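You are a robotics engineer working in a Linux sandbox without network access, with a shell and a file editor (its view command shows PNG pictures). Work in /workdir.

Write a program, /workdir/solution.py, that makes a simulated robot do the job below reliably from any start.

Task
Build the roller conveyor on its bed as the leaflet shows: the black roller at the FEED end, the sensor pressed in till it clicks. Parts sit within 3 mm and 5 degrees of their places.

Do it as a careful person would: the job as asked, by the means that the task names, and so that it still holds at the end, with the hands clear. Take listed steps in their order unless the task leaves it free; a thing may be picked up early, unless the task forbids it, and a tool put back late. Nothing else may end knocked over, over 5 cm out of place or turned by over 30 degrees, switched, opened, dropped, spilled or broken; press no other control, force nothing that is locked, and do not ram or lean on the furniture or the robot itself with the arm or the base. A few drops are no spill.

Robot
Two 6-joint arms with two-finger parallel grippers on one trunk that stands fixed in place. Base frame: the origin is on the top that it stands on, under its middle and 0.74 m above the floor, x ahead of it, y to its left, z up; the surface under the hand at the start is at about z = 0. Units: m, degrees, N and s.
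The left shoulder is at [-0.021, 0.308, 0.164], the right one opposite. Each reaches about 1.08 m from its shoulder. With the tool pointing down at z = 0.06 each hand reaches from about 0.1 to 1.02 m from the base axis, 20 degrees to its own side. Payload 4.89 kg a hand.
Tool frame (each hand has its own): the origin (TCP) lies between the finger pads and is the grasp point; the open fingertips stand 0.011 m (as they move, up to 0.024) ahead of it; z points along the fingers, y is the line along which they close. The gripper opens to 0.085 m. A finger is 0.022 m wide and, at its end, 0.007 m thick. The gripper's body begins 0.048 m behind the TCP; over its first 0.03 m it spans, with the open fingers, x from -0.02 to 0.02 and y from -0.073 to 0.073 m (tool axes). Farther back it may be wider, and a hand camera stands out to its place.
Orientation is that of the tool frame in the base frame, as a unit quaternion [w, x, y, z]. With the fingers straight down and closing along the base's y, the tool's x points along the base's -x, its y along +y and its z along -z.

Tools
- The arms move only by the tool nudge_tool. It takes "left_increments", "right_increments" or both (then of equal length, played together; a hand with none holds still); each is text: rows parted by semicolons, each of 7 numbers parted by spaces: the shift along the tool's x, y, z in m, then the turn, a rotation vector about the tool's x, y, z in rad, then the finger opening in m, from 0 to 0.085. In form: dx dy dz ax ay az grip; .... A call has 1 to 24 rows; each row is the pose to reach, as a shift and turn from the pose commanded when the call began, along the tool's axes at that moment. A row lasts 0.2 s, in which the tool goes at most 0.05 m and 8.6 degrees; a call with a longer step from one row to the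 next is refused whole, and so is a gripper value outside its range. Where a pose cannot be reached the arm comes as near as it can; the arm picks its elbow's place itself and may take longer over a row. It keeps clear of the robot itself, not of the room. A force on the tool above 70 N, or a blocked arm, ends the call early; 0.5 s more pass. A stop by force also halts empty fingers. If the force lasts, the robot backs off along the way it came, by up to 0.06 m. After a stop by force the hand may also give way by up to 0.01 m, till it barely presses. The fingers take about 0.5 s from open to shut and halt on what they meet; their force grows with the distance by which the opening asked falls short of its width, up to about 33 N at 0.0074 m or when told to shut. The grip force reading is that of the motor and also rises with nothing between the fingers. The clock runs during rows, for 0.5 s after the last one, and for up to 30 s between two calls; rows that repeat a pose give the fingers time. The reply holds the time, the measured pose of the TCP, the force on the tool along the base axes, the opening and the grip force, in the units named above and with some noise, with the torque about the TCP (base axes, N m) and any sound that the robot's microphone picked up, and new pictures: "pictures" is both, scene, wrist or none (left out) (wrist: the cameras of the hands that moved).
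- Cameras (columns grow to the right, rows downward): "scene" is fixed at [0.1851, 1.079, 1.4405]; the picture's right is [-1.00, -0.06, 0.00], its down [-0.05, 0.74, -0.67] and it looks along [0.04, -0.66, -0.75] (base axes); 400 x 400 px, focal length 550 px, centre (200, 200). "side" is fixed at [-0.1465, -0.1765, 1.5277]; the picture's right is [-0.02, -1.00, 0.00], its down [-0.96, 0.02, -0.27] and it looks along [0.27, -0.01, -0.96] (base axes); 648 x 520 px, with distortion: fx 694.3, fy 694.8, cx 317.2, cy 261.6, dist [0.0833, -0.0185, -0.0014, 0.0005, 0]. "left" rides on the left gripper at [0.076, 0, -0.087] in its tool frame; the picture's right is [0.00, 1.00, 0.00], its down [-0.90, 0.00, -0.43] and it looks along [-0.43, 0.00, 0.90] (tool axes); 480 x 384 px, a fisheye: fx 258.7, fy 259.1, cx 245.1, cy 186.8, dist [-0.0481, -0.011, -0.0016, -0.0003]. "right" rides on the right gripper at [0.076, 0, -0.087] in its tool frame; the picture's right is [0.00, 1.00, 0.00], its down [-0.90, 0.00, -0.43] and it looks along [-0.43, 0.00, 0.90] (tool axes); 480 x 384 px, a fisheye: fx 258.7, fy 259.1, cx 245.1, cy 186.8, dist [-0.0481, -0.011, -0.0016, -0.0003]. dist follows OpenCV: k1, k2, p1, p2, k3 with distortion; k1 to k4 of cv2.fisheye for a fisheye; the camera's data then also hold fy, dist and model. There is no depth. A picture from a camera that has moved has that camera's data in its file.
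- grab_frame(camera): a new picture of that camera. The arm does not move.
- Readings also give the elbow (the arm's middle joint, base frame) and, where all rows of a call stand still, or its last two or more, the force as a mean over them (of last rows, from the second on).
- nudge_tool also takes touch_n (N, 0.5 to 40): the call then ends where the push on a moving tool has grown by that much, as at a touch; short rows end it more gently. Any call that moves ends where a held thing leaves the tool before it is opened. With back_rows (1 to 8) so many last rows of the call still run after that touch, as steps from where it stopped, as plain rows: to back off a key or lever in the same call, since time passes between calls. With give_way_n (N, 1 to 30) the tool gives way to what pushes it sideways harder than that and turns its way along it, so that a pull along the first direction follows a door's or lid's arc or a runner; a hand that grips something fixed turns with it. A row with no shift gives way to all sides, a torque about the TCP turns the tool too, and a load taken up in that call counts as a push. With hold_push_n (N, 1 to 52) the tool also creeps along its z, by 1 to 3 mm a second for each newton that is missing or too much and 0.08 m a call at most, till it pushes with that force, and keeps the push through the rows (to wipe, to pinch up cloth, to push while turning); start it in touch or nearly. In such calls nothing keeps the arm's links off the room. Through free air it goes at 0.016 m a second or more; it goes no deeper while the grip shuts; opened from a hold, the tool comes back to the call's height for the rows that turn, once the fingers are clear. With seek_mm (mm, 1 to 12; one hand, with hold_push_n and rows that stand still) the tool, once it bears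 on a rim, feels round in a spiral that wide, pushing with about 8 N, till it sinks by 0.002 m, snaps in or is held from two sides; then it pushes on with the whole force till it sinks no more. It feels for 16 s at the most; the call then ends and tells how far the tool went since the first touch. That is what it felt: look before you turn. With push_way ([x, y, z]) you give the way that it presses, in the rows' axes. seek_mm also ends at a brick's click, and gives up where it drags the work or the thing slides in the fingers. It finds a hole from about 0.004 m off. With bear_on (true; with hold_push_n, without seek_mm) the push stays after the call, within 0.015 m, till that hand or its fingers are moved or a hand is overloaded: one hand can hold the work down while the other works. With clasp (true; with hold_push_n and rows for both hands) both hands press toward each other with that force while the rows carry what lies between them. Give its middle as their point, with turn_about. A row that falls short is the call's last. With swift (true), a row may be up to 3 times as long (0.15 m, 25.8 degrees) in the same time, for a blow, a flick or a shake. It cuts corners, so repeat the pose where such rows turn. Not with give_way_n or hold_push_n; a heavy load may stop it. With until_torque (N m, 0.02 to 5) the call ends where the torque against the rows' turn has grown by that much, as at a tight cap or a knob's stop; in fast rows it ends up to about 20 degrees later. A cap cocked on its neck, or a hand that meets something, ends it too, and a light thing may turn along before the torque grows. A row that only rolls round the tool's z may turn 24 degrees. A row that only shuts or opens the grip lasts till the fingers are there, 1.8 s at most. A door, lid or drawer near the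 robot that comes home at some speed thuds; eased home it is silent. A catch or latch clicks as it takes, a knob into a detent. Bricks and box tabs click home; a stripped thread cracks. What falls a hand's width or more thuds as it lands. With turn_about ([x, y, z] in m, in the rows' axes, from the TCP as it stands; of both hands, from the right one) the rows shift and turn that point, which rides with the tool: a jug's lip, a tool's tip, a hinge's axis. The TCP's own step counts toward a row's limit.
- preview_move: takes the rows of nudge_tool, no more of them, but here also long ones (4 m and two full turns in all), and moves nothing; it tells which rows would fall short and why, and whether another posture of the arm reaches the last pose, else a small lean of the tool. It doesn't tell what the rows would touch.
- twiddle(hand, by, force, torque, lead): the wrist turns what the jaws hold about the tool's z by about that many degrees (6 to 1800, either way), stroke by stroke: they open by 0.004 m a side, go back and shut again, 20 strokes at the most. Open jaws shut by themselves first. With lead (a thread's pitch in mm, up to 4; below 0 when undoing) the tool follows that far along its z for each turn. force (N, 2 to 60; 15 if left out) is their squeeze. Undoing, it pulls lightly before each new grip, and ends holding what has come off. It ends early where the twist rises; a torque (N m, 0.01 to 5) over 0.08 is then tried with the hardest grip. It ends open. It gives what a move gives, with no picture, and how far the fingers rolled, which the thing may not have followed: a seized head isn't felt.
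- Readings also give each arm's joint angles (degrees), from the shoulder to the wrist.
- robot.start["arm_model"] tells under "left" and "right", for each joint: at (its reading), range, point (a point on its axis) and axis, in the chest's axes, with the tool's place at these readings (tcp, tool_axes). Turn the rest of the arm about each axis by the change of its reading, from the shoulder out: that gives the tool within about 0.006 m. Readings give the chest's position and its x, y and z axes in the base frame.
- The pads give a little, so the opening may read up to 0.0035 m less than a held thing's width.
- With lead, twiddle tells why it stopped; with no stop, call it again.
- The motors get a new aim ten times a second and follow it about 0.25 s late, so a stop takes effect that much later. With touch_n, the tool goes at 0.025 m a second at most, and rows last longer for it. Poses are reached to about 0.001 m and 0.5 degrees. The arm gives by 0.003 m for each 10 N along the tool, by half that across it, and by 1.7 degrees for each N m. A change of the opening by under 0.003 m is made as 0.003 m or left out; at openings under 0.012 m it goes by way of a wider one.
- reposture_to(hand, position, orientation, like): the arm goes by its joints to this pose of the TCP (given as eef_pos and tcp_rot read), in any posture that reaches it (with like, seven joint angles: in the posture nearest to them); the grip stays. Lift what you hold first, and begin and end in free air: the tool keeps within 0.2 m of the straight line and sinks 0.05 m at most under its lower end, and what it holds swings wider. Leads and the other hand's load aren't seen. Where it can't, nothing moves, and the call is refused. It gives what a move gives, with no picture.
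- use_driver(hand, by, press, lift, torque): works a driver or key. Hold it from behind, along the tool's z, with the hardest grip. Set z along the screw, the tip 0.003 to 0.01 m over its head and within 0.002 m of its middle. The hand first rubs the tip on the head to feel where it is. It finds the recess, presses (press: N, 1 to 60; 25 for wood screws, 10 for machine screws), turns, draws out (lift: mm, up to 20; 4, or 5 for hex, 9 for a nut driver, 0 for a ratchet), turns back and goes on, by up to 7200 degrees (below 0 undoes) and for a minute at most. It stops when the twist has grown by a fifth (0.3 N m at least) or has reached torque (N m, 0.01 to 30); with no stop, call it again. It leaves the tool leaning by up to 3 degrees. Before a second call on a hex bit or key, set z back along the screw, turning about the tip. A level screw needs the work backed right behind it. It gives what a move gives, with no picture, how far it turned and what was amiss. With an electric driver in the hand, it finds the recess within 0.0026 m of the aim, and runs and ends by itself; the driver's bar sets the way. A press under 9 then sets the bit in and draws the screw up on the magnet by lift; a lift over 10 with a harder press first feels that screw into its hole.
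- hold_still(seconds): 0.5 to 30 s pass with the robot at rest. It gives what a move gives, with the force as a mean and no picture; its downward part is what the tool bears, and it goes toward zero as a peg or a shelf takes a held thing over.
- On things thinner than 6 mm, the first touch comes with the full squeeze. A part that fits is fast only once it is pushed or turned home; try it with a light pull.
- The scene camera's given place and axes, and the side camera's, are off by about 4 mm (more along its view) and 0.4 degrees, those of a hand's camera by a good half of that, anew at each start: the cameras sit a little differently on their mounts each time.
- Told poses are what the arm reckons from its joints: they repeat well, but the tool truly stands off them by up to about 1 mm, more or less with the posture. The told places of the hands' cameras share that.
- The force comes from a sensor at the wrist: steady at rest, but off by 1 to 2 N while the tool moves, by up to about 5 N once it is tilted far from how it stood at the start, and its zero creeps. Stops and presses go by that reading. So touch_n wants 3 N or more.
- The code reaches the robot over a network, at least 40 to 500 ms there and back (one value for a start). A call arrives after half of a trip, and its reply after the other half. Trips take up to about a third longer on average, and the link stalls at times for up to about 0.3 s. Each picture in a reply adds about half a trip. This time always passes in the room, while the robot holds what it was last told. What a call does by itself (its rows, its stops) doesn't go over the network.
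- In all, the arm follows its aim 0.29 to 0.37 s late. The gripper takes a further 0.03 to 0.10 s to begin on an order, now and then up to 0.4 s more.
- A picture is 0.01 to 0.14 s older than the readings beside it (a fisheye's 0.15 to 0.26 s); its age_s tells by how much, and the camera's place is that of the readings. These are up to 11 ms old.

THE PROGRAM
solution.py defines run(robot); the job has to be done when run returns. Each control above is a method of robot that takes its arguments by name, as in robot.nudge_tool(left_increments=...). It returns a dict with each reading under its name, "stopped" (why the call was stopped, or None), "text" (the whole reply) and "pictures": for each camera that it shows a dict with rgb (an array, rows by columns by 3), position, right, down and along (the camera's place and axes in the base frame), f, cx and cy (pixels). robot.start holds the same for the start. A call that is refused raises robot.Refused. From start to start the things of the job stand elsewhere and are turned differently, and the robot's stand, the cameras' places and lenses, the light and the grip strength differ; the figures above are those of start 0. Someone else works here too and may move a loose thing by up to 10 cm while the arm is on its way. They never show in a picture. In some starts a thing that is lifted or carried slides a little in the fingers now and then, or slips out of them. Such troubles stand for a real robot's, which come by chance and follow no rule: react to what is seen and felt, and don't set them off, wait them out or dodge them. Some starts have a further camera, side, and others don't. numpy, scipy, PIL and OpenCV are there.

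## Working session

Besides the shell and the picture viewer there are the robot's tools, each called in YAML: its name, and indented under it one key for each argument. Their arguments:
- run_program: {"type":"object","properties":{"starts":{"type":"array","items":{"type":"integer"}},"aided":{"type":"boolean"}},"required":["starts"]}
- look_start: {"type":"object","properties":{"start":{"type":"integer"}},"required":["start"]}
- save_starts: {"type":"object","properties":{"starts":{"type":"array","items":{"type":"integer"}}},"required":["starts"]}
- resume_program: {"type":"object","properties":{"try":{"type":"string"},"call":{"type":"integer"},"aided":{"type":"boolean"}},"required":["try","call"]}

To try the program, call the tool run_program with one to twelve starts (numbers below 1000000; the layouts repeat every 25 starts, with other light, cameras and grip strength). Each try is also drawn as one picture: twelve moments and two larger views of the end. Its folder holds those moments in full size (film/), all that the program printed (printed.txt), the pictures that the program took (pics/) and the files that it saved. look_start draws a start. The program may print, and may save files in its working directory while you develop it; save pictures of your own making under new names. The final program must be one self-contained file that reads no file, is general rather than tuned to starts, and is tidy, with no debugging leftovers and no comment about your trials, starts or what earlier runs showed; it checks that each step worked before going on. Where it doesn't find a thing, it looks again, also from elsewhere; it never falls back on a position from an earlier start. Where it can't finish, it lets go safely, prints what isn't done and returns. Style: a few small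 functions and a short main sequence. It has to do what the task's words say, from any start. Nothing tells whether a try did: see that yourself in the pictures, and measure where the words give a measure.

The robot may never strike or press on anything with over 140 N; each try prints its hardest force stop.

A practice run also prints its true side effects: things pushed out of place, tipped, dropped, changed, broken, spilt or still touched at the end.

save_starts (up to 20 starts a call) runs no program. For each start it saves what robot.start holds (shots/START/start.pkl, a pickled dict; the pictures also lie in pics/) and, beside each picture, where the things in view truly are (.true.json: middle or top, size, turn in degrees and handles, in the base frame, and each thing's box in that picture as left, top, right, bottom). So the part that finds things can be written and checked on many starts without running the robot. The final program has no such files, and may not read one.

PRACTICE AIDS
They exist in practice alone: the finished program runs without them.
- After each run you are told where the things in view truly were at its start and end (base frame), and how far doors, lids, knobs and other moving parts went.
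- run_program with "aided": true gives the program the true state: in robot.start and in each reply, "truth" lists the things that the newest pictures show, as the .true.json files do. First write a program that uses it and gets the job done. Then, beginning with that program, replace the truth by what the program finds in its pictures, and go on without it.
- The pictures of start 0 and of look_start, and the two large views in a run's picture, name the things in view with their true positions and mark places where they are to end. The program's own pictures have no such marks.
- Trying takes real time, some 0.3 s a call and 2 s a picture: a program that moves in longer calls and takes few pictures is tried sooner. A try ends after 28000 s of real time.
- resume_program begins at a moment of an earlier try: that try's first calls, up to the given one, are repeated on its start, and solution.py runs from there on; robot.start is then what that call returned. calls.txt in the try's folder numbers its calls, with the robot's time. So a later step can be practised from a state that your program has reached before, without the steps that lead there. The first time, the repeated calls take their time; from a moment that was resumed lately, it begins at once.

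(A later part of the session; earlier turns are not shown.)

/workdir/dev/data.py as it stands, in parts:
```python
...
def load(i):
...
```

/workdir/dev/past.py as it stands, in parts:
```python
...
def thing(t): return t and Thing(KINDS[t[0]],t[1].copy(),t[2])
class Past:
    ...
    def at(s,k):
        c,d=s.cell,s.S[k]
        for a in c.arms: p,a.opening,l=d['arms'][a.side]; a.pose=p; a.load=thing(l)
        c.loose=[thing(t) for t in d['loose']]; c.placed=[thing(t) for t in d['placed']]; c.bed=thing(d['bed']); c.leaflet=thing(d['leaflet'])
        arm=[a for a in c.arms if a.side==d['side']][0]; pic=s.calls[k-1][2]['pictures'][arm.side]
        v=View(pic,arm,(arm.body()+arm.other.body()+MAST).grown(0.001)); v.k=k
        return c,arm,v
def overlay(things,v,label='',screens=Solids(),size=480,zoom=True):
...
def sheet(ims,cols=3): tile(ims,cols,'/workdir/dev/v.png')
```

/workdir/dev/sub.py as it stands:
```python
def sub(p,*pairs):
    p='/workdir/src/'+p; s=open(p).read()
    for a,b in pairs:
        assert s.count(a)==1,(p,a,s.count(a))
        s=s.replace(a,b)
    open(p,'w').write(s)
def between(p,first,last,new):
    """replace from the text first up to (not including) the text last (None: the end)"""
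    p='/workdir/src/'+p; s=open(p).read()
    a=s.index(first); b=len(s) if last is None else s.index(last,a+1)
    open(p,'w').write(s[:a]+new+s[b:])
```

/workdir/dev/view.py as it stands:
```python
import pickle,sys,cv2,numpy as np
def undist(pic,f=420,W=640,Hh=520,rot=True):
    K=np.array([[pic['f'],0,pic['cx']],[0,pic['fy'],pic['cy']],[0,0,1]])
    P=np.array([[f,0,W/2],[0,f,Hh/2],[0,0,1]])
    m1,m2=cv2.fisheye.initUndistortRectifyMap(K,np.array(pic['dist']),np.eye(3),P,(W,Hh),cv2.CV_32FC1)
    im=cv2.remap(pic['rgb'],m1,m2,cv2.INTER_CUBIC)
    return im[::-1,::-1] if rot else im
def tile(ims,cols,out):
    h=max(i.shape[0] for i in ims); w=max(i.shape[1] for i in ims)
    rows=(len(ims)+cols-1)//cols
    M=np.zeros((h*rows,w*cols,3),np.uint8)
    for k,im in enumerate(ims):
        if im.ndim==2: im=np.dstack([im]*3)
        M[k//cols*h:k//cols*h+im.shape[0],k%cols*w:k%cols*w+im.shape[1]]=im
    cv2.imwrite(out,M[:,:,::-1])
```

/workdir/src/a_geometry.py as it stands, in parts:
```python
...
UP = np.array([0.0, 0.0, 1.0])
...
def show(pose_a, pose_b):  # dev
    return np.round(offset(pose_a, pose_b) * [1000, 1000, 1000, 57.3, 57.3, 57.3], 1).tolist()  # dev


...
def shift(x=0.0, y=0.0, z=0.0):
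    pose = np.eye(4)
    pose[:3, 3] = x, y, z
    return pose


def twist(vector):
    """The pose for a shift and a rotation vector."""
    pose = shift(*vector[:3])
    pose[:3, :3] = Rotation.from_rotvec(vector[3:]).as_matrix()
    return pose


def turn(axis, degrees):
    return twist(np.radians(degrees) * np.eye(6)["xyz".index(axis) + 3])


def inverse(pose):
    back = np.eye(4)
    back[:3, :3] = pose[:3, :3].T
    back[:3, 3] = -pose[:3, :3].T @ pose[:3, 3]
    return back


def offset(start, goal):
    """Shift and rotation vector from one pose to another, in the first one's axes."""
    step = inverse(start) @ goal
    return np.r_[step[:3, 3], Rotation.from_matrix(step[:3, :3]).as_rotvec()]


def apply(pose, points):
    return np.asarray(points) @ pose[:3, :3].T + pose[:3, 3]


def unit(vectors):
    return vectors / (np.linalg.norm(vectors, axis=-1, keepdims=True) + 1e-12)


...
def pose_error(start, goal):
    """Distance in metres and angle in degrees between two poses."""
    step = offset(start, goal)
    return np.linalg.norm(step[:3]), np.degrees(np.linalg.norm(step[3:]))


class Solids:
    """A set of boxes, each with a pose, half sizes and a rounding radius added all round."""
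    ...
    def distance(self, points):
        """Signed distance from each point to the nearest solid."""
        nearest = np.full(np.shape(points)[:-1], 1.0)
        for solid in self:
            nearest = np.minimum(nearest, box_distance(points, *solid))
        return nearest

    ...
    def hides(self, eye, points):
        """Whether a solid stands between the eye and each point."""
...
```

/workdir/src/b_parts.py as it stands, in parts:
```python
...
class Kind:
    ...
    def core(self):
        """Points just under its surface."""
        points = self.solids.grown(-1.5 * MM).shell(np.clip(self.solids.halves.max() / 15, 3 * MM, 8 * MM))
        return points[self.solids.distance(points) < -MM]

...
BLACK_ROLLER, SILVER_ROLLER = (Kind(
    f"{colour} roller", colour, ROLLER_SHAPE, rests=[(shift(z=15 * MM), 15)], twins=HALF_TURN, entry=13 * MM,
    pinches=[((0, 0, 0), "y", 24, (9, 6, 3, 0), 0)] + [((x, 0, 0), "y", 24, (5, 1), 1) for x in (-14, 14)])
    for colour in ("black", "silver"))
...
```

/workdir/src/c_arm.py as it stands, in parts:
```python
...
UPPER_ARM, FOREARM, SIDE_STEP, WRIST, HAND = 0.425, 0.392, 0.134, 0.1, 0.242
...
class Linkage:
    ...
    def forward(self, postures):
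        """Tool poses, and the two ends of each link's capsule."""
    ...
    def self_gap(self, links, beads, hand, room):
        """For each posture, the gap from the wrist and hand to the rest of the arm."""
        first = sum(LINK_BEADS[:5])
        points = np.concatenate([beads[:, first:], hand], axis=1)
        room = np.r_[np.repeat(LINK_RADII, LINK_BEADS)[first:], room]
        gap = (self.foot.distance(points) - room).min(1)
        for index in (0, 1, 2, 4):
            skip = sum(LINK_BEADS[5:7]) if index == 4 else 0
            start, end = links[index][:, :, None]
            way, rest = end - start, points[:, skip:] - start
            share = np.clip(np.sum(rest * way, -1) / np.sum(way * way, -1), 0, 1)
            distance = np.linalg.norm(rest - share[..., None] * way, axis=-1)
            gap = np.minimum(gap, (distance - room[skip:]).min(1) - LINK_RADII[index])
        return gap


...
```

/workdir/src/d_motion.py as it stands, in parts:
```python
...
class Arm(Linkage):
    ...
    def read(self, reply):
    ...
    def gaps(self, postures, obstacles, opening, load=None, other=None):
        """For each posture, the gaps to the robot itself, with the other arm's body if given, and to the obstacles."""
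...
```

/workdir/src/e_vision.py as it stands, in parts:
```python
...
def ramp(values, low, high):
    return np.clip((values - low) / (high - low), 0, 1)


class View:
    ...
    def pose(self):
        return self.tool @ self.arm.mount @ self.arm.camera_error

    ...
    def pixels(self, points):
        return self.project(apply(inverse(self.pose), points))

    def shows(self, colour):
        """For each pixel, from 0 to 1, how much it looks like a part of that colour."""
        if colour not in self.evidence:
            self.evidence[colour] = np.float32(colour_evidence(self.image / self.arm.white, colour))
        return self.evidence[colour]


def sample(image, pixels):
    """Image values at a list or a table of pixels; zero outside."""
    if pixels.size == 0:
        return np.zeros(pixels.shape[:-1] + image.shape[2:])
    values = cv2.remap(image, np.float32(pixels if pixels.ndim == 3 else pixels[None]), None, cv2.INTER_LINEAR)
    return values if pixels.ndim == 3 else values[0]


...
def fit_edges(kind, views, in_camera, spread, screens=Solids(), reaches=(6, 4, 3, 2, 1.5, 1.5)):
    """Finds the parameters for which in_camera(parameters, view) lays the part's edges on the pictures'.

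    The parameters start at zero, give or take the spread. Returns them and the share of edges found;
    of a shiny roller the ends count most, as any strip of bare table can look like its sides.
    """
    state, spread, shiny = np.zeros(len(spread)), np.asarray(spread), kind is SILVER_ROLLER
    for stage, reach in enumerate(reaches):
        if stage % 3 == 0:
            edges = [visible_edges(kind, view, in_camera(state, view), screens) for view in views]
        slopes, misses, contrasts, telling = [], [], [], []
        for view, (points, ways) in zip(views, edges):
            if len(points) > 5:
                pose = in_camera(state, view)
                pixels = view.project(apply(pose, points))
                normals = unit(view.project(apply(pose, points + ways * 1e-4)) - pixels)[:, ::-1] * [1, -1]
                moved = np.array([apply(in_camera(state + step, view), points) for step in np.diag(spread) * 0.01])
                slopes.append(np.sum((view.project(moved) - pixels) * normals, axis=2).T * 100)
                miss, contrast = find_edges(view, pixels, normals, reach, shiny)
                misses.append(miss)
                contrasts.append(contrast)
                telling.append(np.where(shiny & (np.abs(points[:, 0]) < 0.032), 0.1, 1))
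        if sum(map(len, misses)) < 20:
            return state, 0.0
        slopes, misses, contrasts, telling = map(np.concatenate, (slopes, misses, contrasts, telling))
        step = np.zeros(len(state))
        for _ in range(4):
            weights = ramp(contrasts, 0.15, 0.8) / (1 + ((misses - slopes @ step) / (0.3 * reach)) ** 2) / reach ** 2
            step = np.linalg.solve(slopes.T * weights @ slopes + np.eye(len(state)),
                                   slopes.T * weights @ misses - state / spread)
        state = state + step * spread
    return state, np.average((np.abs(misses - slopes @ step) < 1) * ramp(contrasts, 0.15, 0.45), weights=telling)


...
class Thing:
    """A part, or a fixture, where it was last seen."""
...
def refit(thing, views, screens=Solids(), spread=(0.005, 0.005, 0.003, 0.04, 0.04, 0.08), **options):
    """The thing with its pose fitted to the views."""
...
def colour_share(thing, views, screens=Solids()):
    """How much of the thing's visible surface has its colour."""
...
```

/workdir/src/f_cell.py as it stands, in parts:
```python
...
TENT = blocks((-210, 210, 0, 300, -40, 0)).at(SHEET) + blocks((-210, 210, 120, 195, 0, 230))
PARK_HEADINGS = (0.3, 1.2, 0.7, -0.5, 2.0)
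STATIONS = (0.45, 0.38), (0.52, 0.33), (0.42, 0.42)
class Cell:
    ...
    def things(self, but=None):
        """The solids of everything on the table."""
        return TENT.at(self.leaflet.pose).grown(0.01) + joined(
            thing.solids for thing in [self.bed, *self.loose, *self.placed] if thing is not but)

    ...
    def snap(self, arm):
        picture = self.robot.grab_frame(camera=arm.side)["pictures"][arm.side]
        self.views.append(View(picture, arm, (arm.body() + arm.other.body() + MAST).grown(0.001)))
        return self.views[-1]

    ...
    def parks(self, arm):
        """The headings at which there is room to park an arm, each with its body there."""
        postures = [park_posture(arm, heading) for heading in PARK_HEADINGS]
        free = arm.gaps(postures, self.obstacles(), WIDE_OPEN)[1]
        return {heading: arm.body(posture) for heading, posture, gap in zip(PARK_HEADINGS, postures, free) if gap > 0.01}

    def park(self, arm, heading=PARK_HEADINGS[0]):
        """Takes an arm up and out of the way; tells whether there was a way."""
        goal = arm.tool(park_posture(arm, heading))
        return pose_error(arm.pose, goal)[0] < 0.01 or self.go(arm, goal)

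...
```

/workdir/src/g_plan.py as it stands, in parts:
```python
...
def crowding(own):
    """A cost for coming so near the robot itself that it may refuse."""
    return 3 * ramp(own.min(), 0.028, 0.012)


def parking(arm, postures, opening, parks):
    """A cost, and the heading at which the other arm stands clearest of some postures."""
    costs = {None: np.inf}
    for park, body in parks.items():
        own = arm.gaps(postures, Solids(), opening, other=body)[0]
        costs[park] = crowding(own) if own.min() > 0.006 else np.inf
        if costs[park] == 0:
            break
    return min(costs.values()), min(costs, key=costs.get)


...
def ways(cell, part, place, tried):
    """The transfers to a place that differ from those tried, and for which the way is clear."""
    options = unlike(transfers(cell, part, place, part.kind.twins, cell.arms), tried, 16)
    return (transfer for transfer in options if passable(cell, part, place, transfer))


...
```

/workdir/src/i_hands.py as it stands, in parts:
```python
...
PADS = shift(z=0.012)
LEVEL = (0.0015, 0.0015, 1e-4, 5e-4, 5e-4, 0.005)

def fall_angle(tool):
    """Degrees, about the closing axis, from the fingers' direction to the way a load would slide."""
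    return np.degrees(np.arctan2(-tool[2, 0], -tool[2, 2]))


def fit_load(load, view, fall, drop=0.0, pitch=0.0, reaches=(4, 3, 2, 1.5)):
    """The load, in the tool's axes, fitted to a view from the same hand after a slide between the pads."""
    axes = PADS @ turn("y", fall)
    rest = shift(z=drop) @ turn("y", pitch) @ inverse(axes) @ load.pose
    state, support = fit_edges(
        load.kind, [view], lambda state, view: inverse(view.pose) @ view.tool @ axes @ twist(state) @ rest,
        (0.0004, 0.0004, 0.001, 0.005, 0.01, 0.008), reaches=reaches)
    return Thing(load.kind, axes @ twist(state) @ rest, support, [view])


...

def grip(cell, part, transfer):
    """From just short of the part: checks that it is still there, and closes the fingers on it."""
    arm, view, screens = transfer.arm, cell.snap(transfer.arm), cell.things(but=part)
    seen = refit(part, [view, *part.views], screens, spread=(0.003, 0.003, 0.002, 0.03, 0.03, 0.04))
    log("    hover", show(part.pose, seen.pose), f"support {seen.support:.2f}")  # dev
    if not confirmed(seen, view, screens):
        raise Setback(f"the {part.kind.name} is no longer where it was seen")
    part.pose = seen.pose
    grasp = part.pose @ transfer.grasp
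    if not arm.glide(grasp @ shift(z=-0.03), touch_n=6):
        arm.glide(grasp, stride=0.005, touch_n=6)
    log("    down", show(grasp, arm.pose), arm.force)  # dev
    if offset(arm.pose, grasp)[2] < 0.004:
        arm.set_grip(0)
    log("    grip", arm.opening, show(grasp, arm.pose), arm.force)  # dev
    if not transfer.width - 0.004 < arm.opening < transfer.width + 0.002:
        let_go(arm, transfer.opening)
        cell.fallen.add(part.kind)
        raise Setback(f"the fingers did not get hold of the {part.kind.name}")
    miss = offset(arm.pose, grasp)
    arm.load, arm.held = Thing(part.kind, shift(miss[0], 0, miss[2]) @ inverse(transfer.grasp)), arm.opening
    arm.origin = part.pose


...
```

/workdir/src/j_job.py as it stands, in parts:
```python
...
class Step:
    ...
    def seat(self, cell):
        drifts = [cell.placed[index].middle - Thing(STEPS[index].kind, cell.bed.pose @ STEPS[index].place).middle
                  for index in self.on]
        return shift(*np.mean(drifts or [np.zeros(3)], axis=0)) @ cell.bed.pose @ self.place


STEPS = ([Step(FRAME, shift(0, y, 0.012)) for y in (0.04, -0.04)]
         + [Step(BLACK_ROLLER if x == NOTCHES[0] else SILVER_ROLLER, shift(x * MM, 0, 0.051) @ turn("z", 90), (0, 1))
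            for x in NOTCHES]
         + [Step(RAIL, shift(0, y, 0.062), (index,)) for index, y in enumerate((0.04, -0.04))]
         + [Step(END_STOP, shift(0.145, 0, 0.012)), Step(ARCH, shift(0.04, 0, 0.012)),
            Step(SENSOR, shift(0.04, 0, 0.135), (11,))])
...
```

View /workdir/dev/v.png

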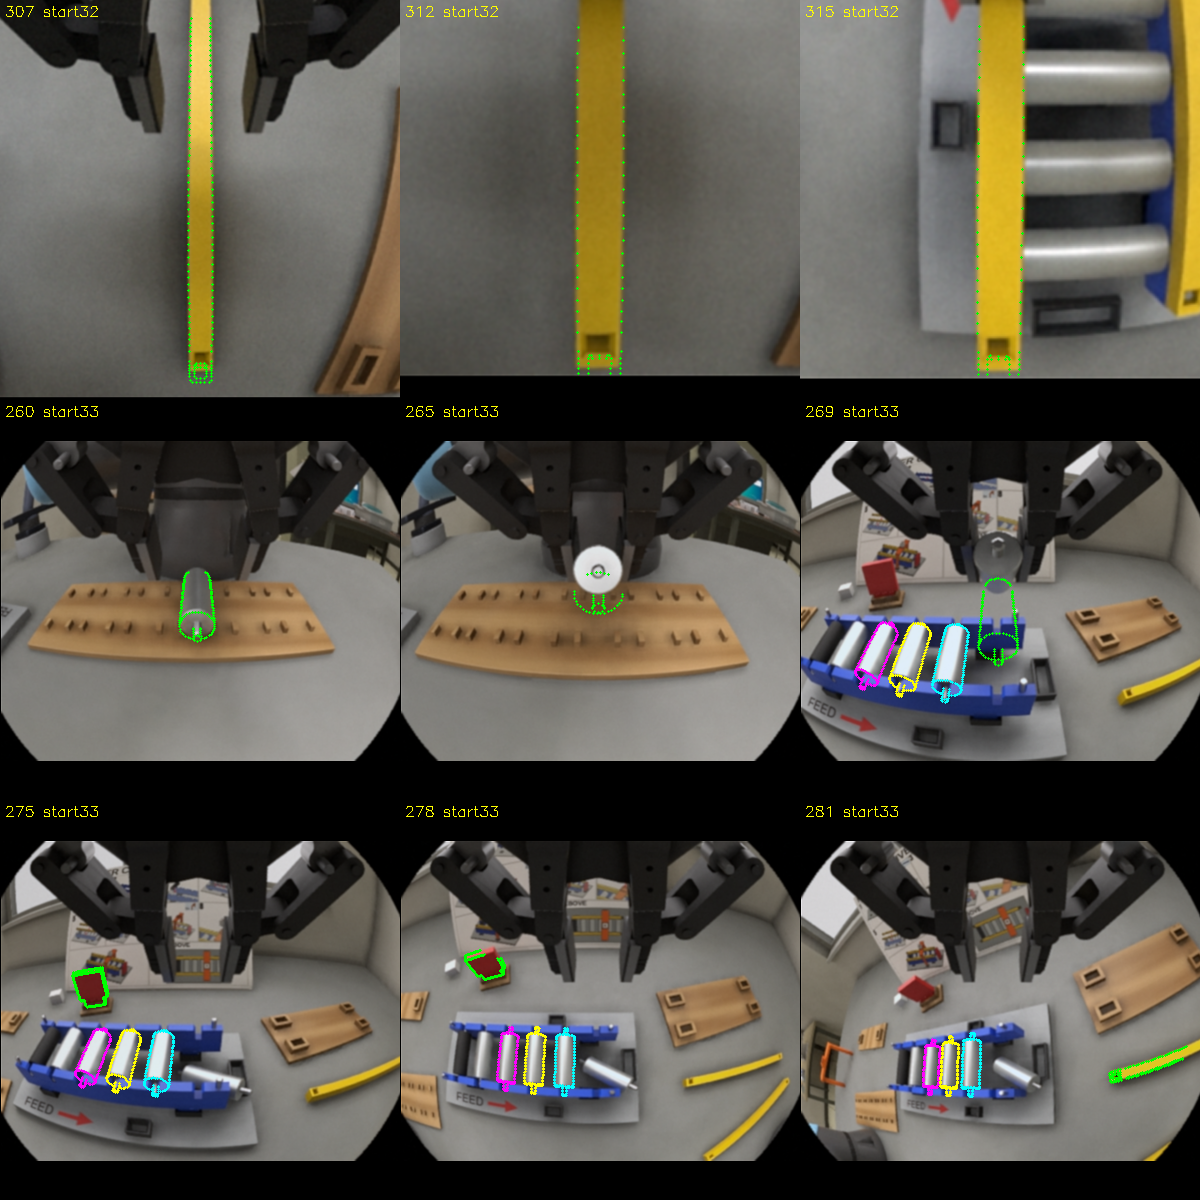

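```bash
cd /workdir/dev && cat > t27.py <<'EOF'
from past import *
P=Past(sys.argv[1]); c=P.cell
np.set_printoptions(precision=3,suppress=True,linewidth=200)
for k in range(int(sys.argv[2]),int(sys.argv[3])+1):
    n,kw,r=P.calls[k-1]
    if n!='nudge_tool': continue
    arm=[a for a in c.arms if a.side+'_increments' in kw][0]; arm.read(r)
    q=arm.posture
    print(k,arm.side,len(kw[arm.side+'_increments'].split(';')),arm.pose[:3,3],np.degrees(q).round(),r[arm.side+'_joint angles'],(r['stopped'] or '')[:90])
EOF
python t27.py 021_start33 328 395; python - <<'EOF'
import pickle
s,c=pickle.load(open('/workdir/runs/021_start33/rec.pkl','rb'))
print(s['arm_model']['left'])
EOF
```

```text
329 left 19 [ 0.196 -0.011  0.121] [-49.   2. 123.   5.  11.  90.] [49.0, 1.5, 0.0, 123.2, 120.2, 79.0, 89.6] 
330 left 19 [0.236 0.134 0.174] [-19. -11. 125.  27.  18. 130.] [19.5, -11.4, 0.0, 124.9, 86.7, 71.6, 130.2] 
331 left 17 [0.46  0.404 0.42 ] [ 17. -14.  92.   0.   0.  -0.] [-17.2, -14.3, 0.0, 91.7, 77.3, 90.0, -0.2] 
333 right 12 [ 0.204 -0.271  0.213] [  6. -51. 137.   0.   0.  39.] [5.4, -51.6, 0.0, 137.5, 85.7, 89.9, -39.5] 
336 right 9 [ 0.273 -0.34   0.187] [-28. -29. 132.  29.   9.  75.] [-28.0, -28.5, 0.0, 132.2, 74.9, 81.4, -75.1] 
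339 right 13 [ 0.326 -0.12   0.419] [ 29. -14.  92.   0.  -0.  -0.] [28.9, -14.2, 0.0, 91.6, 77.3, 90.1, 0.1] 
340 left 4 [0.46  0.404 0.419] [ 17. -14.  92.   0.  -0.  -0.] [-17.2, -14.3, 0.0, 91.7, 77.3, 90.0, -0.2] 
341 left 4 [0.46  0.404 0.419] [ 17. -14.  92.   0.  -0.  -0.] [-17.2, -14.3, 0.0, 91.7, 77.3, 90.0, -0.2] 
342 left 4 [0.46  0.404 0.419] [ 17. -14.  92.   0.  -0.  -0.] [-17.2, -14.3, 0.0, 91.7, 77.3, 90.0, -0.2] 
344 left 19 [-0.102  0.256  0.664] [-43. -32.  52.   5.  23.  -7.] [43.3, -31.9, 0.0, 52.2, 15.8, 66.5, -6.5] 
345 left 19 [-0.021  0.134  0.642] [-60. -21.  60.  -3.  19.  -9.] [-51.4, -34.7, 0.0, 27.5, -26.1, 94.5, -120.3] stopped in row 17 (left hand): the arm was blocked (arm near the robot's body); the comman
347 left 22 [0.459 0.405 0.419] [ 17. -14.  92.   0.   0.  -0.] [-158.2, -74.9, 0.0, 65.1, -9.7, 90.1, -140.9] 
349 right 12 [ 0.205 -0.272  0.203] [  5. -52. 139.  -0.   0.  39.] [5.3, -51.8, 0.0, 139.2, 87.6, 89.9, -39.5] 
352 right 9 [ 0.274 -0.34   0.177] [-27. -28. 133.  29.   9.  75.] [-27.4, -27.8, 0.0, 133.3, 76.9, 81.5, -74.9] 
355 right 9 [ 0.204 -0.271  0.31 ] [  6. -49. 123.   0.   0.  39.] [5.6, -48.7, 0.0, 122.8, 74.1, 90.0, -39.5] 
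358 right 7 [ 0.276 -0.199  0.281] [ 25. -16. 111.  19.  -6.  19.] [25.5, -15.9, 0.0, 110.6, 75.7, 96.5, -18.6] 
361 right 8 [ 0.205 -0.275  0.227] [  4. -52. 136.  -0.  -0.  40.] [4.3, -52.1, 0.0, 135.8, 83.9, 90.0, -40.5] 
364 right 9 [ 0.272 -0.342  0.2  ] [-28. -29. 130.  29.   8.  76.] [-28.2, -29.2, 0.0, 130.5, 72.6, 81.7, -75.5] 
367 right 13 [ 0.329 -0.121  0.419] [ 29. -14.  91.   0.   0.   0.] [28.5, -13.9, 0.0, 91.4, 77.0, 90.0, -0.3] 
368 left 4 [0.459 0.404 0.419] [ 17. -14.  92.   0.   0.   0.] [-158.2, -74.9, 0.0, 65.1, -9.8, 90.1, -140.9] 
373 left 4 [0.459 0.404 0.419] [ 17. -14.  92.   0.   0.   0.] [-158.2, -74.9, 0.0, 65.1, -9.8, 90.1, -140.9] 
374 right 4 [ 0.329 -0.121  0.419] [ 29. -14.  91.   0.   0.   0.] [28.5, -13.9, 0.0, 91.4, 77.0, 90.0, -0.4] 
376 right 23 [ 0.162 -0.246  0.063] [  60.   -5.  145.   30.  -34. -140.] [60.4, -4.9, 0.0, 145.1, 110.4, 124.4, 140.0] 
378 right 5 [ 0.167 -0.257  0.05 ] [  59.   -4.  148.   29.  -35. -138.] [58.7, -3.6, 0.0, 147.7, 115.2, 125.5, 137.7] 
379 right 10 [ 0.176 -0.276  0.029] [  55.   -1.  152.   27.  -37. -134.] [55.0, -1.3, 0.0, 152.1, 124.3, 127.2, 133.6] 
380 right 4 [ 0.176 -0.275  0.03 ] [  55.   -1.  152.   27.  -37. -133.] [54.7, -1.4, 0.0, 152.0, 124.1, 127.0, 133.2] 
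381 right 8 [ 0.176 -0.276  0.059] [  55.   -8.  150.   27.  -37. -133.] [54.8, -8.2, 0.0, 150.0, 115.3, 127.0, 133.2] 
384 right 24 [0.147 0.022 0.209] [ 60.  -3. 112.   6.   3. -64.] [59.7, -2.7, 0.0, 111.9, 103.4, 86.8, 63.7] 
385 right 23 [0.27  0.083 0.137] [ 38.   9. 138. -32.  34.  42.] [37.6, 9.2, 0.0, 137.5, 178.3, 55.8, -42.4] 
387 right 5 [0.27  0.083 0.14 ] [ 38.   8. 137. -31.  34.  43.] [37.8, 8.4, 0.0, 136.9, 176.2, 56.4, -43.2] 
388 right 13 [0.27  0.083 0.107] [ 38.  14. 138. -31.  34.  43.] [37.6, 14.1, 0.0, 138.3, 183.0, 55.9, -43.1] 
389 right 14 [0.271 0.083 0.092] [ 38.  17. 139. -31.  34.  43.] [37.9, 17.0, 0.0, 138.8, 187.0, 56.4, -42.7] stopped in row 12 (right hand): the force on the tool changed by as much as was asked; the
390 right 4 [0.271 0.083 0.092] [ 38.  17. 139. -31.  34.  43.] [37.9, 17.0, 0.0, 138.8, 187.0, 56.4, -42.7] 
391 right 8 [0.271 0.051 0.124] [ 34.   7. 142. -29.  36.  47.] [33.7, 7.3, 0.0, 141.9, 177.9, 54.4, -47.0] 
394 right 22 [ 0.46  -0.403  0.419] [-17. -14.  92.  -0.   0.  -0.] [-17.1, -14.5, 0.0, 91.9, 77.5, 90.0, 0.3] 
{'at': [-79.49, 2.16, 0.0, 88.64, 90.82, 90.04, -79.47], 'range': [[-170.0, 170.0], [-95.0, 112.0], [0.0, 0.0], [2.0, 164.0], [-66.0, 273.0], [-170.0, 170.0], [-175.0, 175.0]], 'point': [[0.06, 0.42, 0.0], [0.1957, 0.3948, 0.0], [0.1957, 0.3948, 0.0], [0.0698, 0.4345, 0.4247], [0.1413, 0.8199, 0.4192], [0.2662, 0.7967, 0.4192], [0.2844, 0.8951, 0.3193]], 'axis': [[0.0, 0.0, -1.0], [-0.9832, 0.1825, 0.0], [0.0, 0.0, 0.0], [-0.9832, 0.1825, 0.0], [0.9832, -0.1825, 0.0], [0.1825, 0.9832, 0.0003], [0.0006, -0.0004, 1.0]], 'slides': [False, False, False, False, False, False, False], 'tcp': [0.2843, 0.8951, 0.1772], 'tool_axes': [[-1.0, -0.0002, 0.0006], [-0.0002, 1.0, 0.0004], [-0.0006, 0.0004, -1.0]]}
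```

```bash
cd /workdir && cat > /tmp/e.py <<'EOF'
import sys; sys.path.insert(0,'/workdir/dev')
from sub import *
sub('c_arm.py',
 ('''        """For each posture, the gap from the wrist and hand to the rest of the arm."""
''','''        """For each posture, the gap from the wrist and hand to the rest of the arm, and to where its shoulder flips."""
'''),
 ('''        gap = (self.foot.distance(points) - room).min(1)
''','''        out = self.mirror * np.cross(UP, unit(links[1, 1] - links[1, 0]))
        reach = np.sum((links[-1, 0] - self.shoulder) * out, axis=1)
        gap = np.minimum((self.foot.distance(points) - room).min(1), reach - 0.05)
'''))
sub('f_cell.py',
 ('PARK_HEADINGS = (0.3, 1.2, 0.7, -0.5, 2.0)','HOME = 0.3\nPARKS = {HOME: 0, 0.7: 0.2, 1.2: 0.3, 2.0: 0.6, -0.5: 1.5}  # headings for an idle arm, and their costs'),
 ('''for heading in PARK_HEADINGS]''','for heading in PARKS]'),
 ('zip(PARK_HEADINGS, postures','zip(PARKS, postures'),
 ('heading=PARK_HEADINGS[0]','heading=HOME'))
sub('g_plan.py',
 ('''        costs[park] = crowding(own) if own.min() > 0.006 else np.inf
        if costs[park] == 0:
''','''        costs[park] = PARKS[park] + crowding(own) if own.min() > 0.006 else np.inf
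        if crowding(own) == 0:
'''))
EOF
python /tmp/e.py && cd dev && cat > /tmp/t.py <<'EOF'
import sys; sys.path.insert(0,'/workdir/dev')
from past import *
P=Past('021_start33'); c,arm,v=P.at(260)
for a in c.arms:
  for q in ([-43,-32,52,5,23,-7],[17,-14,92,0,0,0],[76,-27,155,0,0,40],[76,-37,150,0,0,40]):
    t,l=a.forward([np.radians(q)]); hub=t[0][:3,3]-HAND*t[0][:3,2]-a.shoulder; h=np.radians(q[0])
    print(a.side,q,hub@[np.cos(h),np.sin(h),0],a.gaps([np.radians(q)],Solids(),0.03)[0])
EOF
python /tmp/t.py
```

```text
left [-43, -32, 52, 5, 23, -7] 0.008475678693724682 [-0.03991978]
left [17, -14, 92, 0, 0, 0] 0.38061705385779304 [0.04]
left [76, -27, 155, 0, 0, 40] 0.2159542530245277 [0.04]
left [76, -37, 150, 0, 0, 40] 0.20506651771373605 [0.04]
right [-43, -32, 52, 5, 23, -7] 0.008475678693724637 [-0.03991978]
right [17, -14, 92, 0, 0, 0] 0.380617053857793 [0.04]
right [76, -27, 155, 0, 0, 40] 0.21595425302452767 [0.04]
right [76, -37, 150, 0, 0, 40] 0.2050665177137361 [0.04]
```

```bash
cd /workdir && cat > /tmp/e.py <<'EOF'
import sys; sys.path.insert(0,'/workdir/dev')
from sub import *
sub('e_vision.py',
 ('''    The parameters start at zero, give or take the spread. Returns them and the share of edges found;
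    of a shiny roller the ends count most, as any strip of bare table can look like its sides.
''','''    The parameters start at zero, give or take the spread. Returns them and the share of edges found,
    in which the few edges across a long part count as much as the many along it.
'''),
 ('slopes, misses, contrasts, telling = [], [], [], []','slopes, misses, contrasts, across = [], [], [], []'),
 ('telling.append(np.where(shiny & (np.abs(points[:, 0]) < 0.032), 0.1, 1))','across.append(np.abs(ways[:, 0]) < 0.5)'),
 ('slopes, misses, contrasts, telling = map(np.concatenate, (slopes, misses, contrasts, telling))','slopes, misses, contrasts, across = map(np.concatenate, (slopes, misses, contrasts, across))'),
 ('''    return state, np.average((np.abs(misses - slopes @ step) < 1) * ramp(contrasts, 0.15, 0.45), weights=telling)
''','''    found = (np.abs(misses - slopes @ step) < 1) * ramp(contrasts, 0.15, 0.45)
    fit_edges.last = [(found[group].sum(), group.sum()) for group in (~across, across)]  # dev
    return state, np.sqrt(np.prod([(found[group].sum() + found.mean()) / (group.sum() + 1) for group in (across, ~across)]))
'''))
EOF
python /tmp/e.py && cd dev && cat > t28.py <<'EOF'
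# features of seated / empty roller seats
from past import *
import glob,os
rows=[]
for d in sorted(glob.glob('/workdir/runs/02*')+glob.glob('/workdir/runs/019*')):
    run=os.path.basename(d); P=Past(run)
    for k in P.keys:
        s=P.S[k]; n=len(s['placed'])
        if not 2<=n or s['caller'] not in ('<lambda>','look_at'): continue
        if run=='021_start33' and k>282: continue
        c,arm,v=P.at(k)
        if np.linalg.norm(v.pose[:2,3]-c.bed.pose[:2,3])>0.3: continue
        for j in range(3,8):
            part=c.placed[j] if j<n else Thing(SILVER_ROLLER,STEPS[j].seat(c))
            dist=np.linalg.norm(v.pose[:3,3]-part.middle)
            if dist>0.36: continue
            label=j<n or (j==n and s['caller']=='<lambda>' and not (run=='021_start33' and j==7))
            if j==n and s['caller']=='look_at' and not run=='021_start33': continue
            scr=c.things(but=part)
            fit_edges.last=None
            seen=refit(part,[v],scr,spread=(0.0015,0.0015,0.001,0.01,0.01,0.01))
            if fit_edges.last is None: continue
            (a,na),(b,nb)=fit_edges.last
            pts=apply(seen.pose,SILVER_ROLLER.core); pts=pts[np.abs(SILVER_ROLLER.core[:,0])<0.031]; px=v.pixels(pts)
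            ok=(sample(v.clear,px)>0.99)&~scr.hides(v.pose[:3,3],pts)
            blue=sample(v.shows('blue'),px[ok]).mean() if ok.any() else 0
            sil=sample(v.shows('silver'),px[ok]).mean() if ok.any() else 0
            rows.append((run,k,j,n,label,dist,seen.support,a/max(na,1),na,b/max(nb,1),nb,blue,sil,pose_error(part.pose,seen.pose)[0]))
pickle.dump(rows,open('/tmp/rows.pkl','wb'))
R=np.array([r[3:] for r in rows],float); np.set_printoptions(precision=2,suppress=True,linewidth=200)
for name,m in ('true, no rails',(R[:,1]==1)&(R[:,0]<=8)),('true, rails',(R[:,1]==1)&(R[:,0]>8)),('empty',R[:,1]==0):
    print(name,m.sum()); print(np.percentile(R[m][:,2:],[0,2,10,50,90,98,100],axis=0))
for r in rows:
    if r[0]=='021_start33' and r[2]==7 and r[1]>270: print(r[:5],np.array(r[5:]))
EOF
python t28.py
```

```text
true, no rails 202
[[ 0.16  0.1   0.    7.    0.41  9.    0.    0.22  0.  ]
 [ 0.17  0.58  0.5  19.    0.52 11.04  0.    0.29  0.  ]
 [ 0.17  0.68  0.64 32.2   0.58 22.    0.    0.43  0.  ]
 [ 0.19  0.81  0.88 71.5   0.75 44.    0.01  0.55  0.  ]
 [ 0.31  0.87  0.98 82.    0.89 59.    0.03  0.63  0.  ]
 [ 0.33  0.91  1.   86.    0.97 62.    0.04  0.67  0.  ]
 [ 0.35  0.95  1.   88.    1.   65.    0.33  0.69  0.  ]]
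true, rails 251
[[ 0.09  0.09  0.02 11.    0.    2.    0.    0.    0.  ]
 [ 0.16  0.44  0.31 14.    0.42  7.    0.    0.08  0.  ]
 [ 0.2   0.63  0.64 17.    0.52 10.    0.    0.24  0.  ]
 [ 0.27  0.79  0.88 53.    0.72 28.    0.    0.47  0.  ]
 [ 0.33  0.9   0.98 72.    0.89 50.    0.02  0.57  0.  ]
 [ 0.35  1.    1.   80.    1.   57.    0.04  0.6   0.  ]
 [ 0.36  1.    1.   81.    1.   58.    0.15  0.77  0.  ]]
empty 148
[[ 0.17  0.02  0.   15.    0.    2.    0.    0.11  0.  ]
 [ 0.17  0.09  0.04 36.98  0.17 17.7   0.01  0.12  0.  ]
 [ 0.17  0.15  0.06 54.7   0.24 20.    0.04  0.17  0.  ]
 [ 0.2   0.22  0.14 65.    0.33 40.5   0.16  0.25  0.  ]
 [ 0.27  0.33  0.34 74.    0.55 46.3   0.26  0.35  0.  ]
 [ 0.33  0.37  0.38 76.    0.66 56.06  0.41  0.43  0.  ]
 [ 0.35  0.54  0.46 88.    0.85 60.    0.52  0.46  0.  ]]
('021_start33', 275, 7, 7, False) [ 0.23  0.14  0.14 74.    0.14 42.    0.37  0.21  0.  ]
('021_start33', 278, 7, 7, False) [ 0.28  0.33  0.16 88.    0.7  58.    0.07  0.23  0.  ]
('021_start33', 281, 7, 7, False) [ 0.28  0.35  0.22 78.    0.56 60.    0.07  0.18  0.  ]
```

```bash
cd /workdir/dev && cat > t29.py <<'EOF'
# support of in-hand fits and hover confirmations, with the present metric
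from past import *
import glob,os,collections,i_hands,h_find
i_hands.log=h_find.log=lambda *a:None
H=collections.defaultdict(list); C=collections.defaultdict(list)
for d in sorted(glob.glob('/workdir/runs/02*')+glob.glob('/workdir/runs/019*')):
    run=os.path.basename(d); P=Past(run)
    for k,kn in zip(P.keys,P.keys[1:]):
        s=P.S[k]
        if run=='021_start33' and k>340: continue
        if s['caller']=='measure_load':
            c,arm,v=P.at(k); nxt=P.S[kn]['arms'][arm.side][2]
            load=thing(nxt) if nxt else arm.load
            f=fit_load(load,v,fall_angle(arm.pose)); H[load.kind.name].append((round(float(f.support),2),run[2:3]+'/'+run[9:],k))
        if s['caller']=='grip' and P.S[kn]['caller']=='measure_load':
            c,arm,v=P.at(k); kind=P.S[kn]['arms'][arm.side][2][0]
            part=min((t for t in c.loose if t.kind.name==kind),key=lambda t:np.linalg.norm(t.middle-arm.pose[:3,3])); scr=c.things(but=part)
            seen=refit(part,[v],scr,spread=(0.001,0.001,0.0007,0.01,0.01,0.01))
            C[kind].append((round(float(refit(seen,[v],scr,spread=[1e-5]*6,reaches=(2,)).support),2),round(float(colour_share(seen,[v],scr)),2),run[2:3]+'/'+run[9:],k))
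for D in H,C:
    for kind,l in D.items(): l.sort(); print(kind,len(l),'median',l[len(l)//2][0],l[:7])
EOF
python t29.py
```

```text
side frame 36 median 0.91 [(0.37, '1/28', 108), (0.7, '0/46', 97), (0.77, '1/28', 73), (0.8, '1/28', 76), (0.81, '0/28', 73), (0.81, '1/28', 98), (0.81, '9/28', 73)]
black roller 18 median 0.73 [(0.51, '0/46', 121), (0.54, '1/33', 130), (0.55, '1/39', 127), (0.59, '9/46', 123), (0.63, '0/46', 125), (0.63, '1/39', 123), (0.64, '1/32', 124)]
silver roller 88 median 0.66 [(0.08, '1/33', 265), (0.08, '1/33', 269), (0.22, '9/28', 324), (0.34, '0/28', 279), (0.35, '1/28', 302), (0.4, '9/28', 251), (0.43, '1/39', 241)]
guide rail 32 median 0.81 [(0.23, '9/26', 388), (0.36, '0/28', 315), (0.52, '0/46', 404), (0.53, '0/46', 397), (0.55, '0/28', 312), (0.66, '9/26', 385), (0.68, '1/32', 312)]
end stop 22 median 0.66 [(0.22, '0/46', 429), (0.22, '0/46', 432), (0.28, '1/32', 344), (0.33, '1/39', 350), (0.46, '9/26', 416), (0.56, '1/32', 341), (0.57, '0/28', 572)]
sensor arch 10 median 0.83 [(0.61, '1/28', 420), (0.66, '1/39', 391), (0.8, '1/39', 387), (0.82, '0/46', 460), (0.82, '9/26', 443), (0.83, '1/32', 369), (0.87, '1/32', 365)]
sensor 17 median 0.74 [(0.38, '1/32', 399), (0.6, '1/39', 502), (0.64, '1/39', 472), (0.67, '1/32', 396), (0.72, '1/28', 455), (0.73, '1/39', 445), (0.74, '0/46', 486)]
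side frame 12 median 0.92 [(0.74, 0.99, '1/28', 93), (0.83, 0.99, '0/28', 92), (0.84, 0.99, '1/28', 68), (0.86, 0.99, '0/28', 68), (0.89, 0.99, '1/32', 65), (0.91, 0.99, '1/32', 89), (0.92, 0.99, '0/46', 65)]
black roller 6 median 0.88 [(0.7, 0.96, '0/46', 116), (0.7, 0.97, '1/33', 122), (0.78, 0.96, '1/39', 118), (0.88, 0.95, '1/28', 130), (0.88, 0.95, '1/32', 119), (0.88, 0.97, '0/28', 122)]
silver roller 31 median 0.72 [(0.36, 0.57, '1/28', 219), (0.43, 0.5, '0/28', 217), (0.52, 0.48, '1/28', 271), (0.56, 0.51, '0/28', 248), (0.58, 0.44, '0/46', 174), (0.61, 0.5, '1/28', 190), (0.63, 0.51, '1/39', 260)]
guide rail 12 median 0.74 [(0.46, 0.95, '1/32', 307), (0.52, 0.98, '1/33', 293), (0.53, 0.98, '0/28', 307), (0.56, 0.96, '0/28', 358), (0.59, 0.98, '1/32', 279), (0.65, 0.98, '1/39', 287), (0.74, 0.98, '1/28', 359)]
end stop 10 median 0.93 [(0.13, 0.79, '0/28', 567), (0.43, 0.98, '0/28', 470), (0.57, 0.99, '1/32', 336), (0.72, 0.99, '0/28', 496), (0.8, 0.99, '0/28', 435), (0.93, 1.0, '0/28', 408), (0.94, 1.0, '0/46', 424)]
sensor arch 4 median 0.84 [(0.59, 0.82, '1/39', 382), (0.82, 0.99, '0/46', 452), (0.84, 0.99, '1/32', 360), (0.94, 0.99, '1/28', 411)]
sensor 5 median 0.85 [(0.63, 0.42, '1/28', 450), (0.83, 0.49, '1/32', 391), (0.85, 0.27, '1/39', 497), (0.86, 0.48, '0/46', 481), (1.0, 0.71, '1/39', 428)]
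```

```bash
cd /workdir && cat > /tmp/e.py <<'EOF'
import sys; sys.path.insert(0,'/workdir/dev')
from sub import *
between('i_hands.py','def fit_load(','def grip(','''def fit_load(load, view, fall, drop=0.0, pitch=0.0, reaches=(4, 3, 2, 1.5), slack=1):
    """The load, in the tool's axes, fitted to a view from the same hand after a slide between the pads."""
    axes = PADS @ turn("y", fall)
    rest = shift(z=drop) @ turn("y", pitch) @ inverse(axes) @ load.pose
    state, support = fit_edges(
        load.kind, [view], lambda state, view: inverse(view.pose) @ view.tool @ axes @ twist(state) @ rest,
        (0.0004 * slack, 0.0004, 0.001 * slack, 0.005, 0.01 * slack, 0.008), reaches=reaches)
    return Thing(load.kind, axes @ twist(state) @ rest, support, [view])


def measure_load(cell, arm):
    """Finds, in a new picture, where the load sits in the fingers; the less change that takes, the likelier."""
    view, load = cell.snap(arm), arm.load
    falls = [fall_angle(arm.pose)]
    falls += [fall for fall in (fall_angle(last.tool) for last in load.views) if abs(fall - falls[0]) > 20]

    def merit(entry):
        fall, fit = entry
        slide = offset(PADS @ turn("y", fall), fit.pose @ inverse(load.pose) @ PADS @ turn("y", fall))
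        return (fit.support - 0.06 * ramp(np.linalg.norm(slide[:3]), 0.0005, 0.003) - 0.1 * ramp(-slide[2], 0.001, 0.004)
                - 0.1 * ramp(abs(slide[4]), 0.01, 0.05) - 0.15 * ramp(abs(slide[4]), 0.15, 0.3))

    fits = [(falls[0], fit_load(load, view, falls[0]))]
    for drops, pitches, reaches, slack in SLIDES:
        rough = [(fall, fit_load(load, view, fall, drop * MM, pitch, reaches, slack))
                 for fall, drop, pitch in itertools.product(falls, drops, pitches)]
        fits += [(fall, fit_load(fit, view, fall, reaches=(3, 2, 1.5))) for fall, fit in sorted(rough, key=merit)[-5:]]
        arm.load = max(fits, key=merit)[1]
        if arm.load.support > 0.55:
            break
    log("    in hand", show(PADS, arm.load.pose @ inverse(load.pose) @ PADS),  # dev
        f"support {arm.load.support:.2f} best {max(fit.support for _, fit in fits):.2f}")  # dev
    return view


''')
sub('i_hands.py',
 ('LEVEL = (','''# How far a load may have dropped (mm) and swung (degrees), and how loosely to fit it: the usual, then the worst.
SLIDES = ((range(-3, 43, 3), (0, -3, 3, -7, 7), (5, 3, 2), 1),
          (range(-6, 31, 6), range(-90, 91, 10), (14, 9, 5, 3, 2), 8))
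LEVEL = ('''))
EOF
python /tmp/e.py && cd dev && cat > t30.py <<'EOF'
# reruns measure_load on recorded views; overlays of the weakest
from past import *
import glob,os,collections,i_hands,time
out=[]; i_hands.log=lambda *a:out.append(a)
res=[]
runs=sorted(sum([glob.glob(f'/workdir/runs/{a}*') for a in sys.argv[2:]],[]))
for d in runs:
    run=os.path.basename(d); P=Past(run); last=None
    for k in P.keys:
        s=P.S[k]
        if run=='021_start33' and k>340: continue
        if s['caller']=='grip': last=None
        if s['caller']=='measure_load':
            c,arm,v=P.at(k); c.snap=lambda arm:v
            if last is not None: arm.load=last
            measure_load(c,arm); last=arm.load
            t=Thing(arm.load.kind,arm.pose@arm.load.pose)
            res.append((float(arm.load.support),arm.load.kind.name,run,k,out[-1][1],overlay([t],v,f'{run[2:]} {arm.load.support:.2f}',size=300)))
res.sort(key=lambda r:r[0])
for r in res:
    if r[0]<0.55 or max(map(abs,r[4]))>2.5: print(round(r[0],2),*r[1:5])
pickle.dump(res,open(f'/tmp/res{sys.argv[1]}.pkl','wb'))
EOF
export OMP_NUM_THREADS=1 OPENBLAS_NUM_THREADS=1
(python t30.py a 021 > /tmp/a.txt) & (python t30.py b 019 020 > /tmp/b.txt); wait; cat /tmp/a.txt /tmp/b.txt
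python - <<'EOF'
from past import *
res=sorted(pickle.load(open('/tmp/resa.pkl','rb'))+pickle.load(open('/tmp/resb.pkl','rb')),key=lambda r:r[0])
sheet([r[5] for r in res[:13]]+[r[5] for r in res if abs(r[4][4])>12][:3],4)
EOF
```

```text
0.26 silver roller 021_start33 269 [-0.0, -0.2, 0.1, 0.1, 0.2, 0.1]
0.42 silver roller 021_start33 265 [-6.4, -0.1, -10.0, -0.0, 0.6, -0.1]
0.48 silver roller 021_start28 302 [-1.6, 0.3, 1.1, -0.1, 0.1, 0.3]
0.53 silver roller 021_start39 241 [0.4, 0.1, 2.0, -0.0, -0.2, -0.1]
0.56 black roller 021_start33 127 [-1.0, 0.1, -3.3, -0.0, 0.0, 0.0]
0.65 end stop 021_start32 341 [0.3, -0.1, 0.6, 0.1, 3.2, -0.1]
0.69 sensor arch 021_start28 420 [3.6, -0.2, 1.4, 1.1, -0.2, 0.5]
0.73 black roller 021_start33 130 [0.0, 0.1, 1.0, -0.1, 2.6, -0.2]
0.77 silver roller 021_start28 248 [-0.3, 0.1, 0.6, -0.1, -3.1, 0.3]
0.78 silver roller 021_start39 237 [-0.8, 0.1, -2.8, -0.0, 0.0, -0.0]
0.85 sensor 021_start39 436 [-4.9, -0.0, 7.4, -0.0, -0.1, 0.0]
0.87 sensor 021_start39 454 [-0.8, -0.1, -0.4, 0.0, 6.7, -0.0]
0.91 guide rail 021_start32 312 [-1.4, -0.1, 5.7, -0.0, 7.0, 0.2]
0.93 end stop 021_start32 344 [-1.2, 0.5, -5.4, -0.2, -4.5, 0.3]
0.93 side frame 021_start28 108 [-0.8, 0.1, 33.7, -0.0, -0.2, 0.0]
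0.99 guide rail 021_start32 284 [-1.6, 0.0, 5.7, 0.1, 6.9, -0.2]
1.0 sensor 021_start32 399 [-3.8, 0.0, 1.4, 0.0, -2.5, -0.0]
1.0 guide rail 021_start39 292 [0.1, 0.1, -0.0, 0.0, 3.1, -0.0]
1.0 guide rail 021_start39 323 [0.0, 0.1, -0.1, 0.0, 3.0, -0.0]
0.22 side frame 019_start26 439 [0.0, -0.0, 0.0, -0.0, 0.1, -0.0]
0.23 side frame 019_start26 413 [-1.0, 0.1, 13.7, -0.0, 0.5, 0.1]
0.3 silver roller 020_start28 279 [-0.1, -0.1, 0.3, 0.0, 0.0, -0.1]
0.31 side frame 019_start46 202 [0.1, -0.1, 0.2, 0.1, -0.1, -0.0]
0.35 side frame 019_start26 481 [0.0, -0.0, 0.0, -0.0, -0.0, -0.0]
0.37 side frame 019_start26 472 [2.2, 0.0, -4.6, 0.0, -0.1, -0.0]
0.4 side frame 019_start26 443 [-0.2, 0.0, -0.6, 0.0, -0.5, 0.0]
0.41 side frame 019_start26 468 [-1.7, 0.1, 8.2, 0.0, 1.1, -0.1]
0.42 side frame 019_start28 290 [-0.1, -0.0, 13.3, -0.0, -0.3, -0.1]
0.44 side frame 019_start26 210 [0.2, -0.3, -0.3, -0.1, 0.1, -0.1]
0.45 side frame 019_start28 248 [-0.4, -0.1, 2.9, -0.0, 0.3, -0.1]
0.45 side frame 019_start28 293 [0.0, 0.4, -0.1, 0.1, -0.0, 0.3]
0.45 side frame 019_start28 324 [0.0, 0.3, 0.1, 0.1, -0.0, 0.0]
0.47 side frame 019_start28 328 [-0.3, -0.1, -0.1, -0.0, 0.2, -0.1]
0.47 side frame 019_start28 203 [1.4, 0.1, 29.7, 0.1, 0.1, 0.2]
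0.48 side frame 019_start46 206 [-0.8, -0.0, 0.4, -0.2, 0.9, -0.1]
0.5 side frame 019_start26 333 [0.1, 0.2, 0.1, 0.0, -0.1, 0.0]
0.5 side frame 019_start28 150 [-1.3, 0.0, 3.1, 0.0, -1.2, 0.0]
0.5 side frame 019_start26 183 [2.1, -0.1, 25.5, -0.0, 0.4, -0.1]
0.52 silver roller 020_start46 243 [0.0, -0.3, 0.1, -0.1, -0.1, -0.2]
0.52 side frame 019_start26 330 [0.2, 0.1, 3.5, -0.0, -0.3, 0.1]
0.53 side frame 019_start26 213 [-0.0, -0.0, -0.1, 0.0, 0.1, -0.0]
0.55 side frame 019_start28 123 [0.7, -0.0, 25.7, 0.0, 59.5, 0.0]
0.55 side frame 019_start26 237 [-0.1, 0.1, 16.7, 0.0, 11.3, 0.1]
0.55 side frame 019_start46 175 [-3.3, 0.0, 11.4, -0.1, 0.1, 0.0]
0.57 end stop 020_start28 572 [7.6, 0.5, 13.1, 0.1, 0.3, 0.3]
0.58 side frame 019_start28 461 [0.0, 0.0, -0.1, 0.0, -3.0, -0.2]
0.58 side frame 019_start28 458 [0.1, 0.0, -2.9, 0.0, 0.0, -0.0]
0.6 side frame 019_start28 226 [1.3, -0.1, 1.6, -0.0, 5.0, -0.1]
0.6 side frame 019_start26 127 [0.6, 0.1, 30.3, -0.1, 70.2, -0.1]
0.6 side frame 019_start26 187 [-0.0, 0.3, 9.7, 0.1, -8.5, 0.1]
0.62 guide rail 020_start28 312 [0.5, 0.1, 11.8, 0.0, 0.3, -0.1]
0.62 silver roller 020_start46 239 [-0.4, 0.2, -0.6, 0.1, 7.1, 0.2]
0.62 side frame 019_start26 154 [0.1, 0.2, 0.1, 0.0, -3.8, 0.2]
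0.64 side frame 019_start26 100 [0.3, 0.0, -0.6, -0.0, 6.9, -0.1]
0.65 side frame 019_start26 157 [0.1, 0.2, -0.3, 0.2, 3.3, 0.2]
0.66 side frame 019_start26 130 [0.2, 0.2, 15.2, 0.1, 0.4, 0.3]
0.67 side frame 019_start46 123 [-1.4, -0.0, 22.4, -0.0, 68.9, 0.0]
0.69 side frame 019_start26 385 [-10.6, -0.2, 20.0, -0.2, -12.7, 0.3]
0.7 side frame 019_start28 199 [2.0, -0.0, 3.0, 0.0, 1.2, -0.1]
0.7 side frame 019_start28 126 [-0.5, -0.1, 9.1, -0.1, 9.5, -0.1]
0.72 side frame 019_start28 97 [0.3, 0.2, -0.8, 0.0, 7.0, -0.1]
0.72 end stop 020_start28 475 [-0.6, 0.4, 11.3, -0.0, -7.2, 0.2]
0.73 end stop 020_start46 429 [-0.4, 0.2, -3.7, 0.1, -0.2, 0.1]
0.75 side frame 019_start28 354 [3.0, -0.3, 17.5, 0.4, 83.0, -0.5]
0.76 side frame 019_start26 359 [-0.4, -0.5, 10.8, 0.2, 89.9, -0.4]
0.76 side frame 019_start46 150 [-0.2, -0.0, 26.8, -0.1, 6.7, -0.1]
0.86 guide rail 020_start46 397 [-0.4, 0.1, -3.2, -0.1, -19.3, 0.2]
0.88 guide rail 020_start46 404 [-0.0, -0.0, 0.0, 0.1, 3.0, -0.2]
0.93 side frame 020_start46 97 [0.1, -0.0, 3.0, 0.0, 0.2, 0.1]
0.93 side frame 020_start46 94 [-0.2, -0.2, 22.5, 0.0, 0.4, -0.1]
0.94 end stop 020_start28 501 [0.8, 0.6, 15.3, -0.0, -6.5, 0.3]
0.94 side frame 019_start26 416 [1.0, -0.0, 12.5, -0.0, -96.2, -0.0]
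1.0 end stop 020_start46 432 [-0.6, -0.4, 5.8, 0.1, 0.4, -0.2]
```

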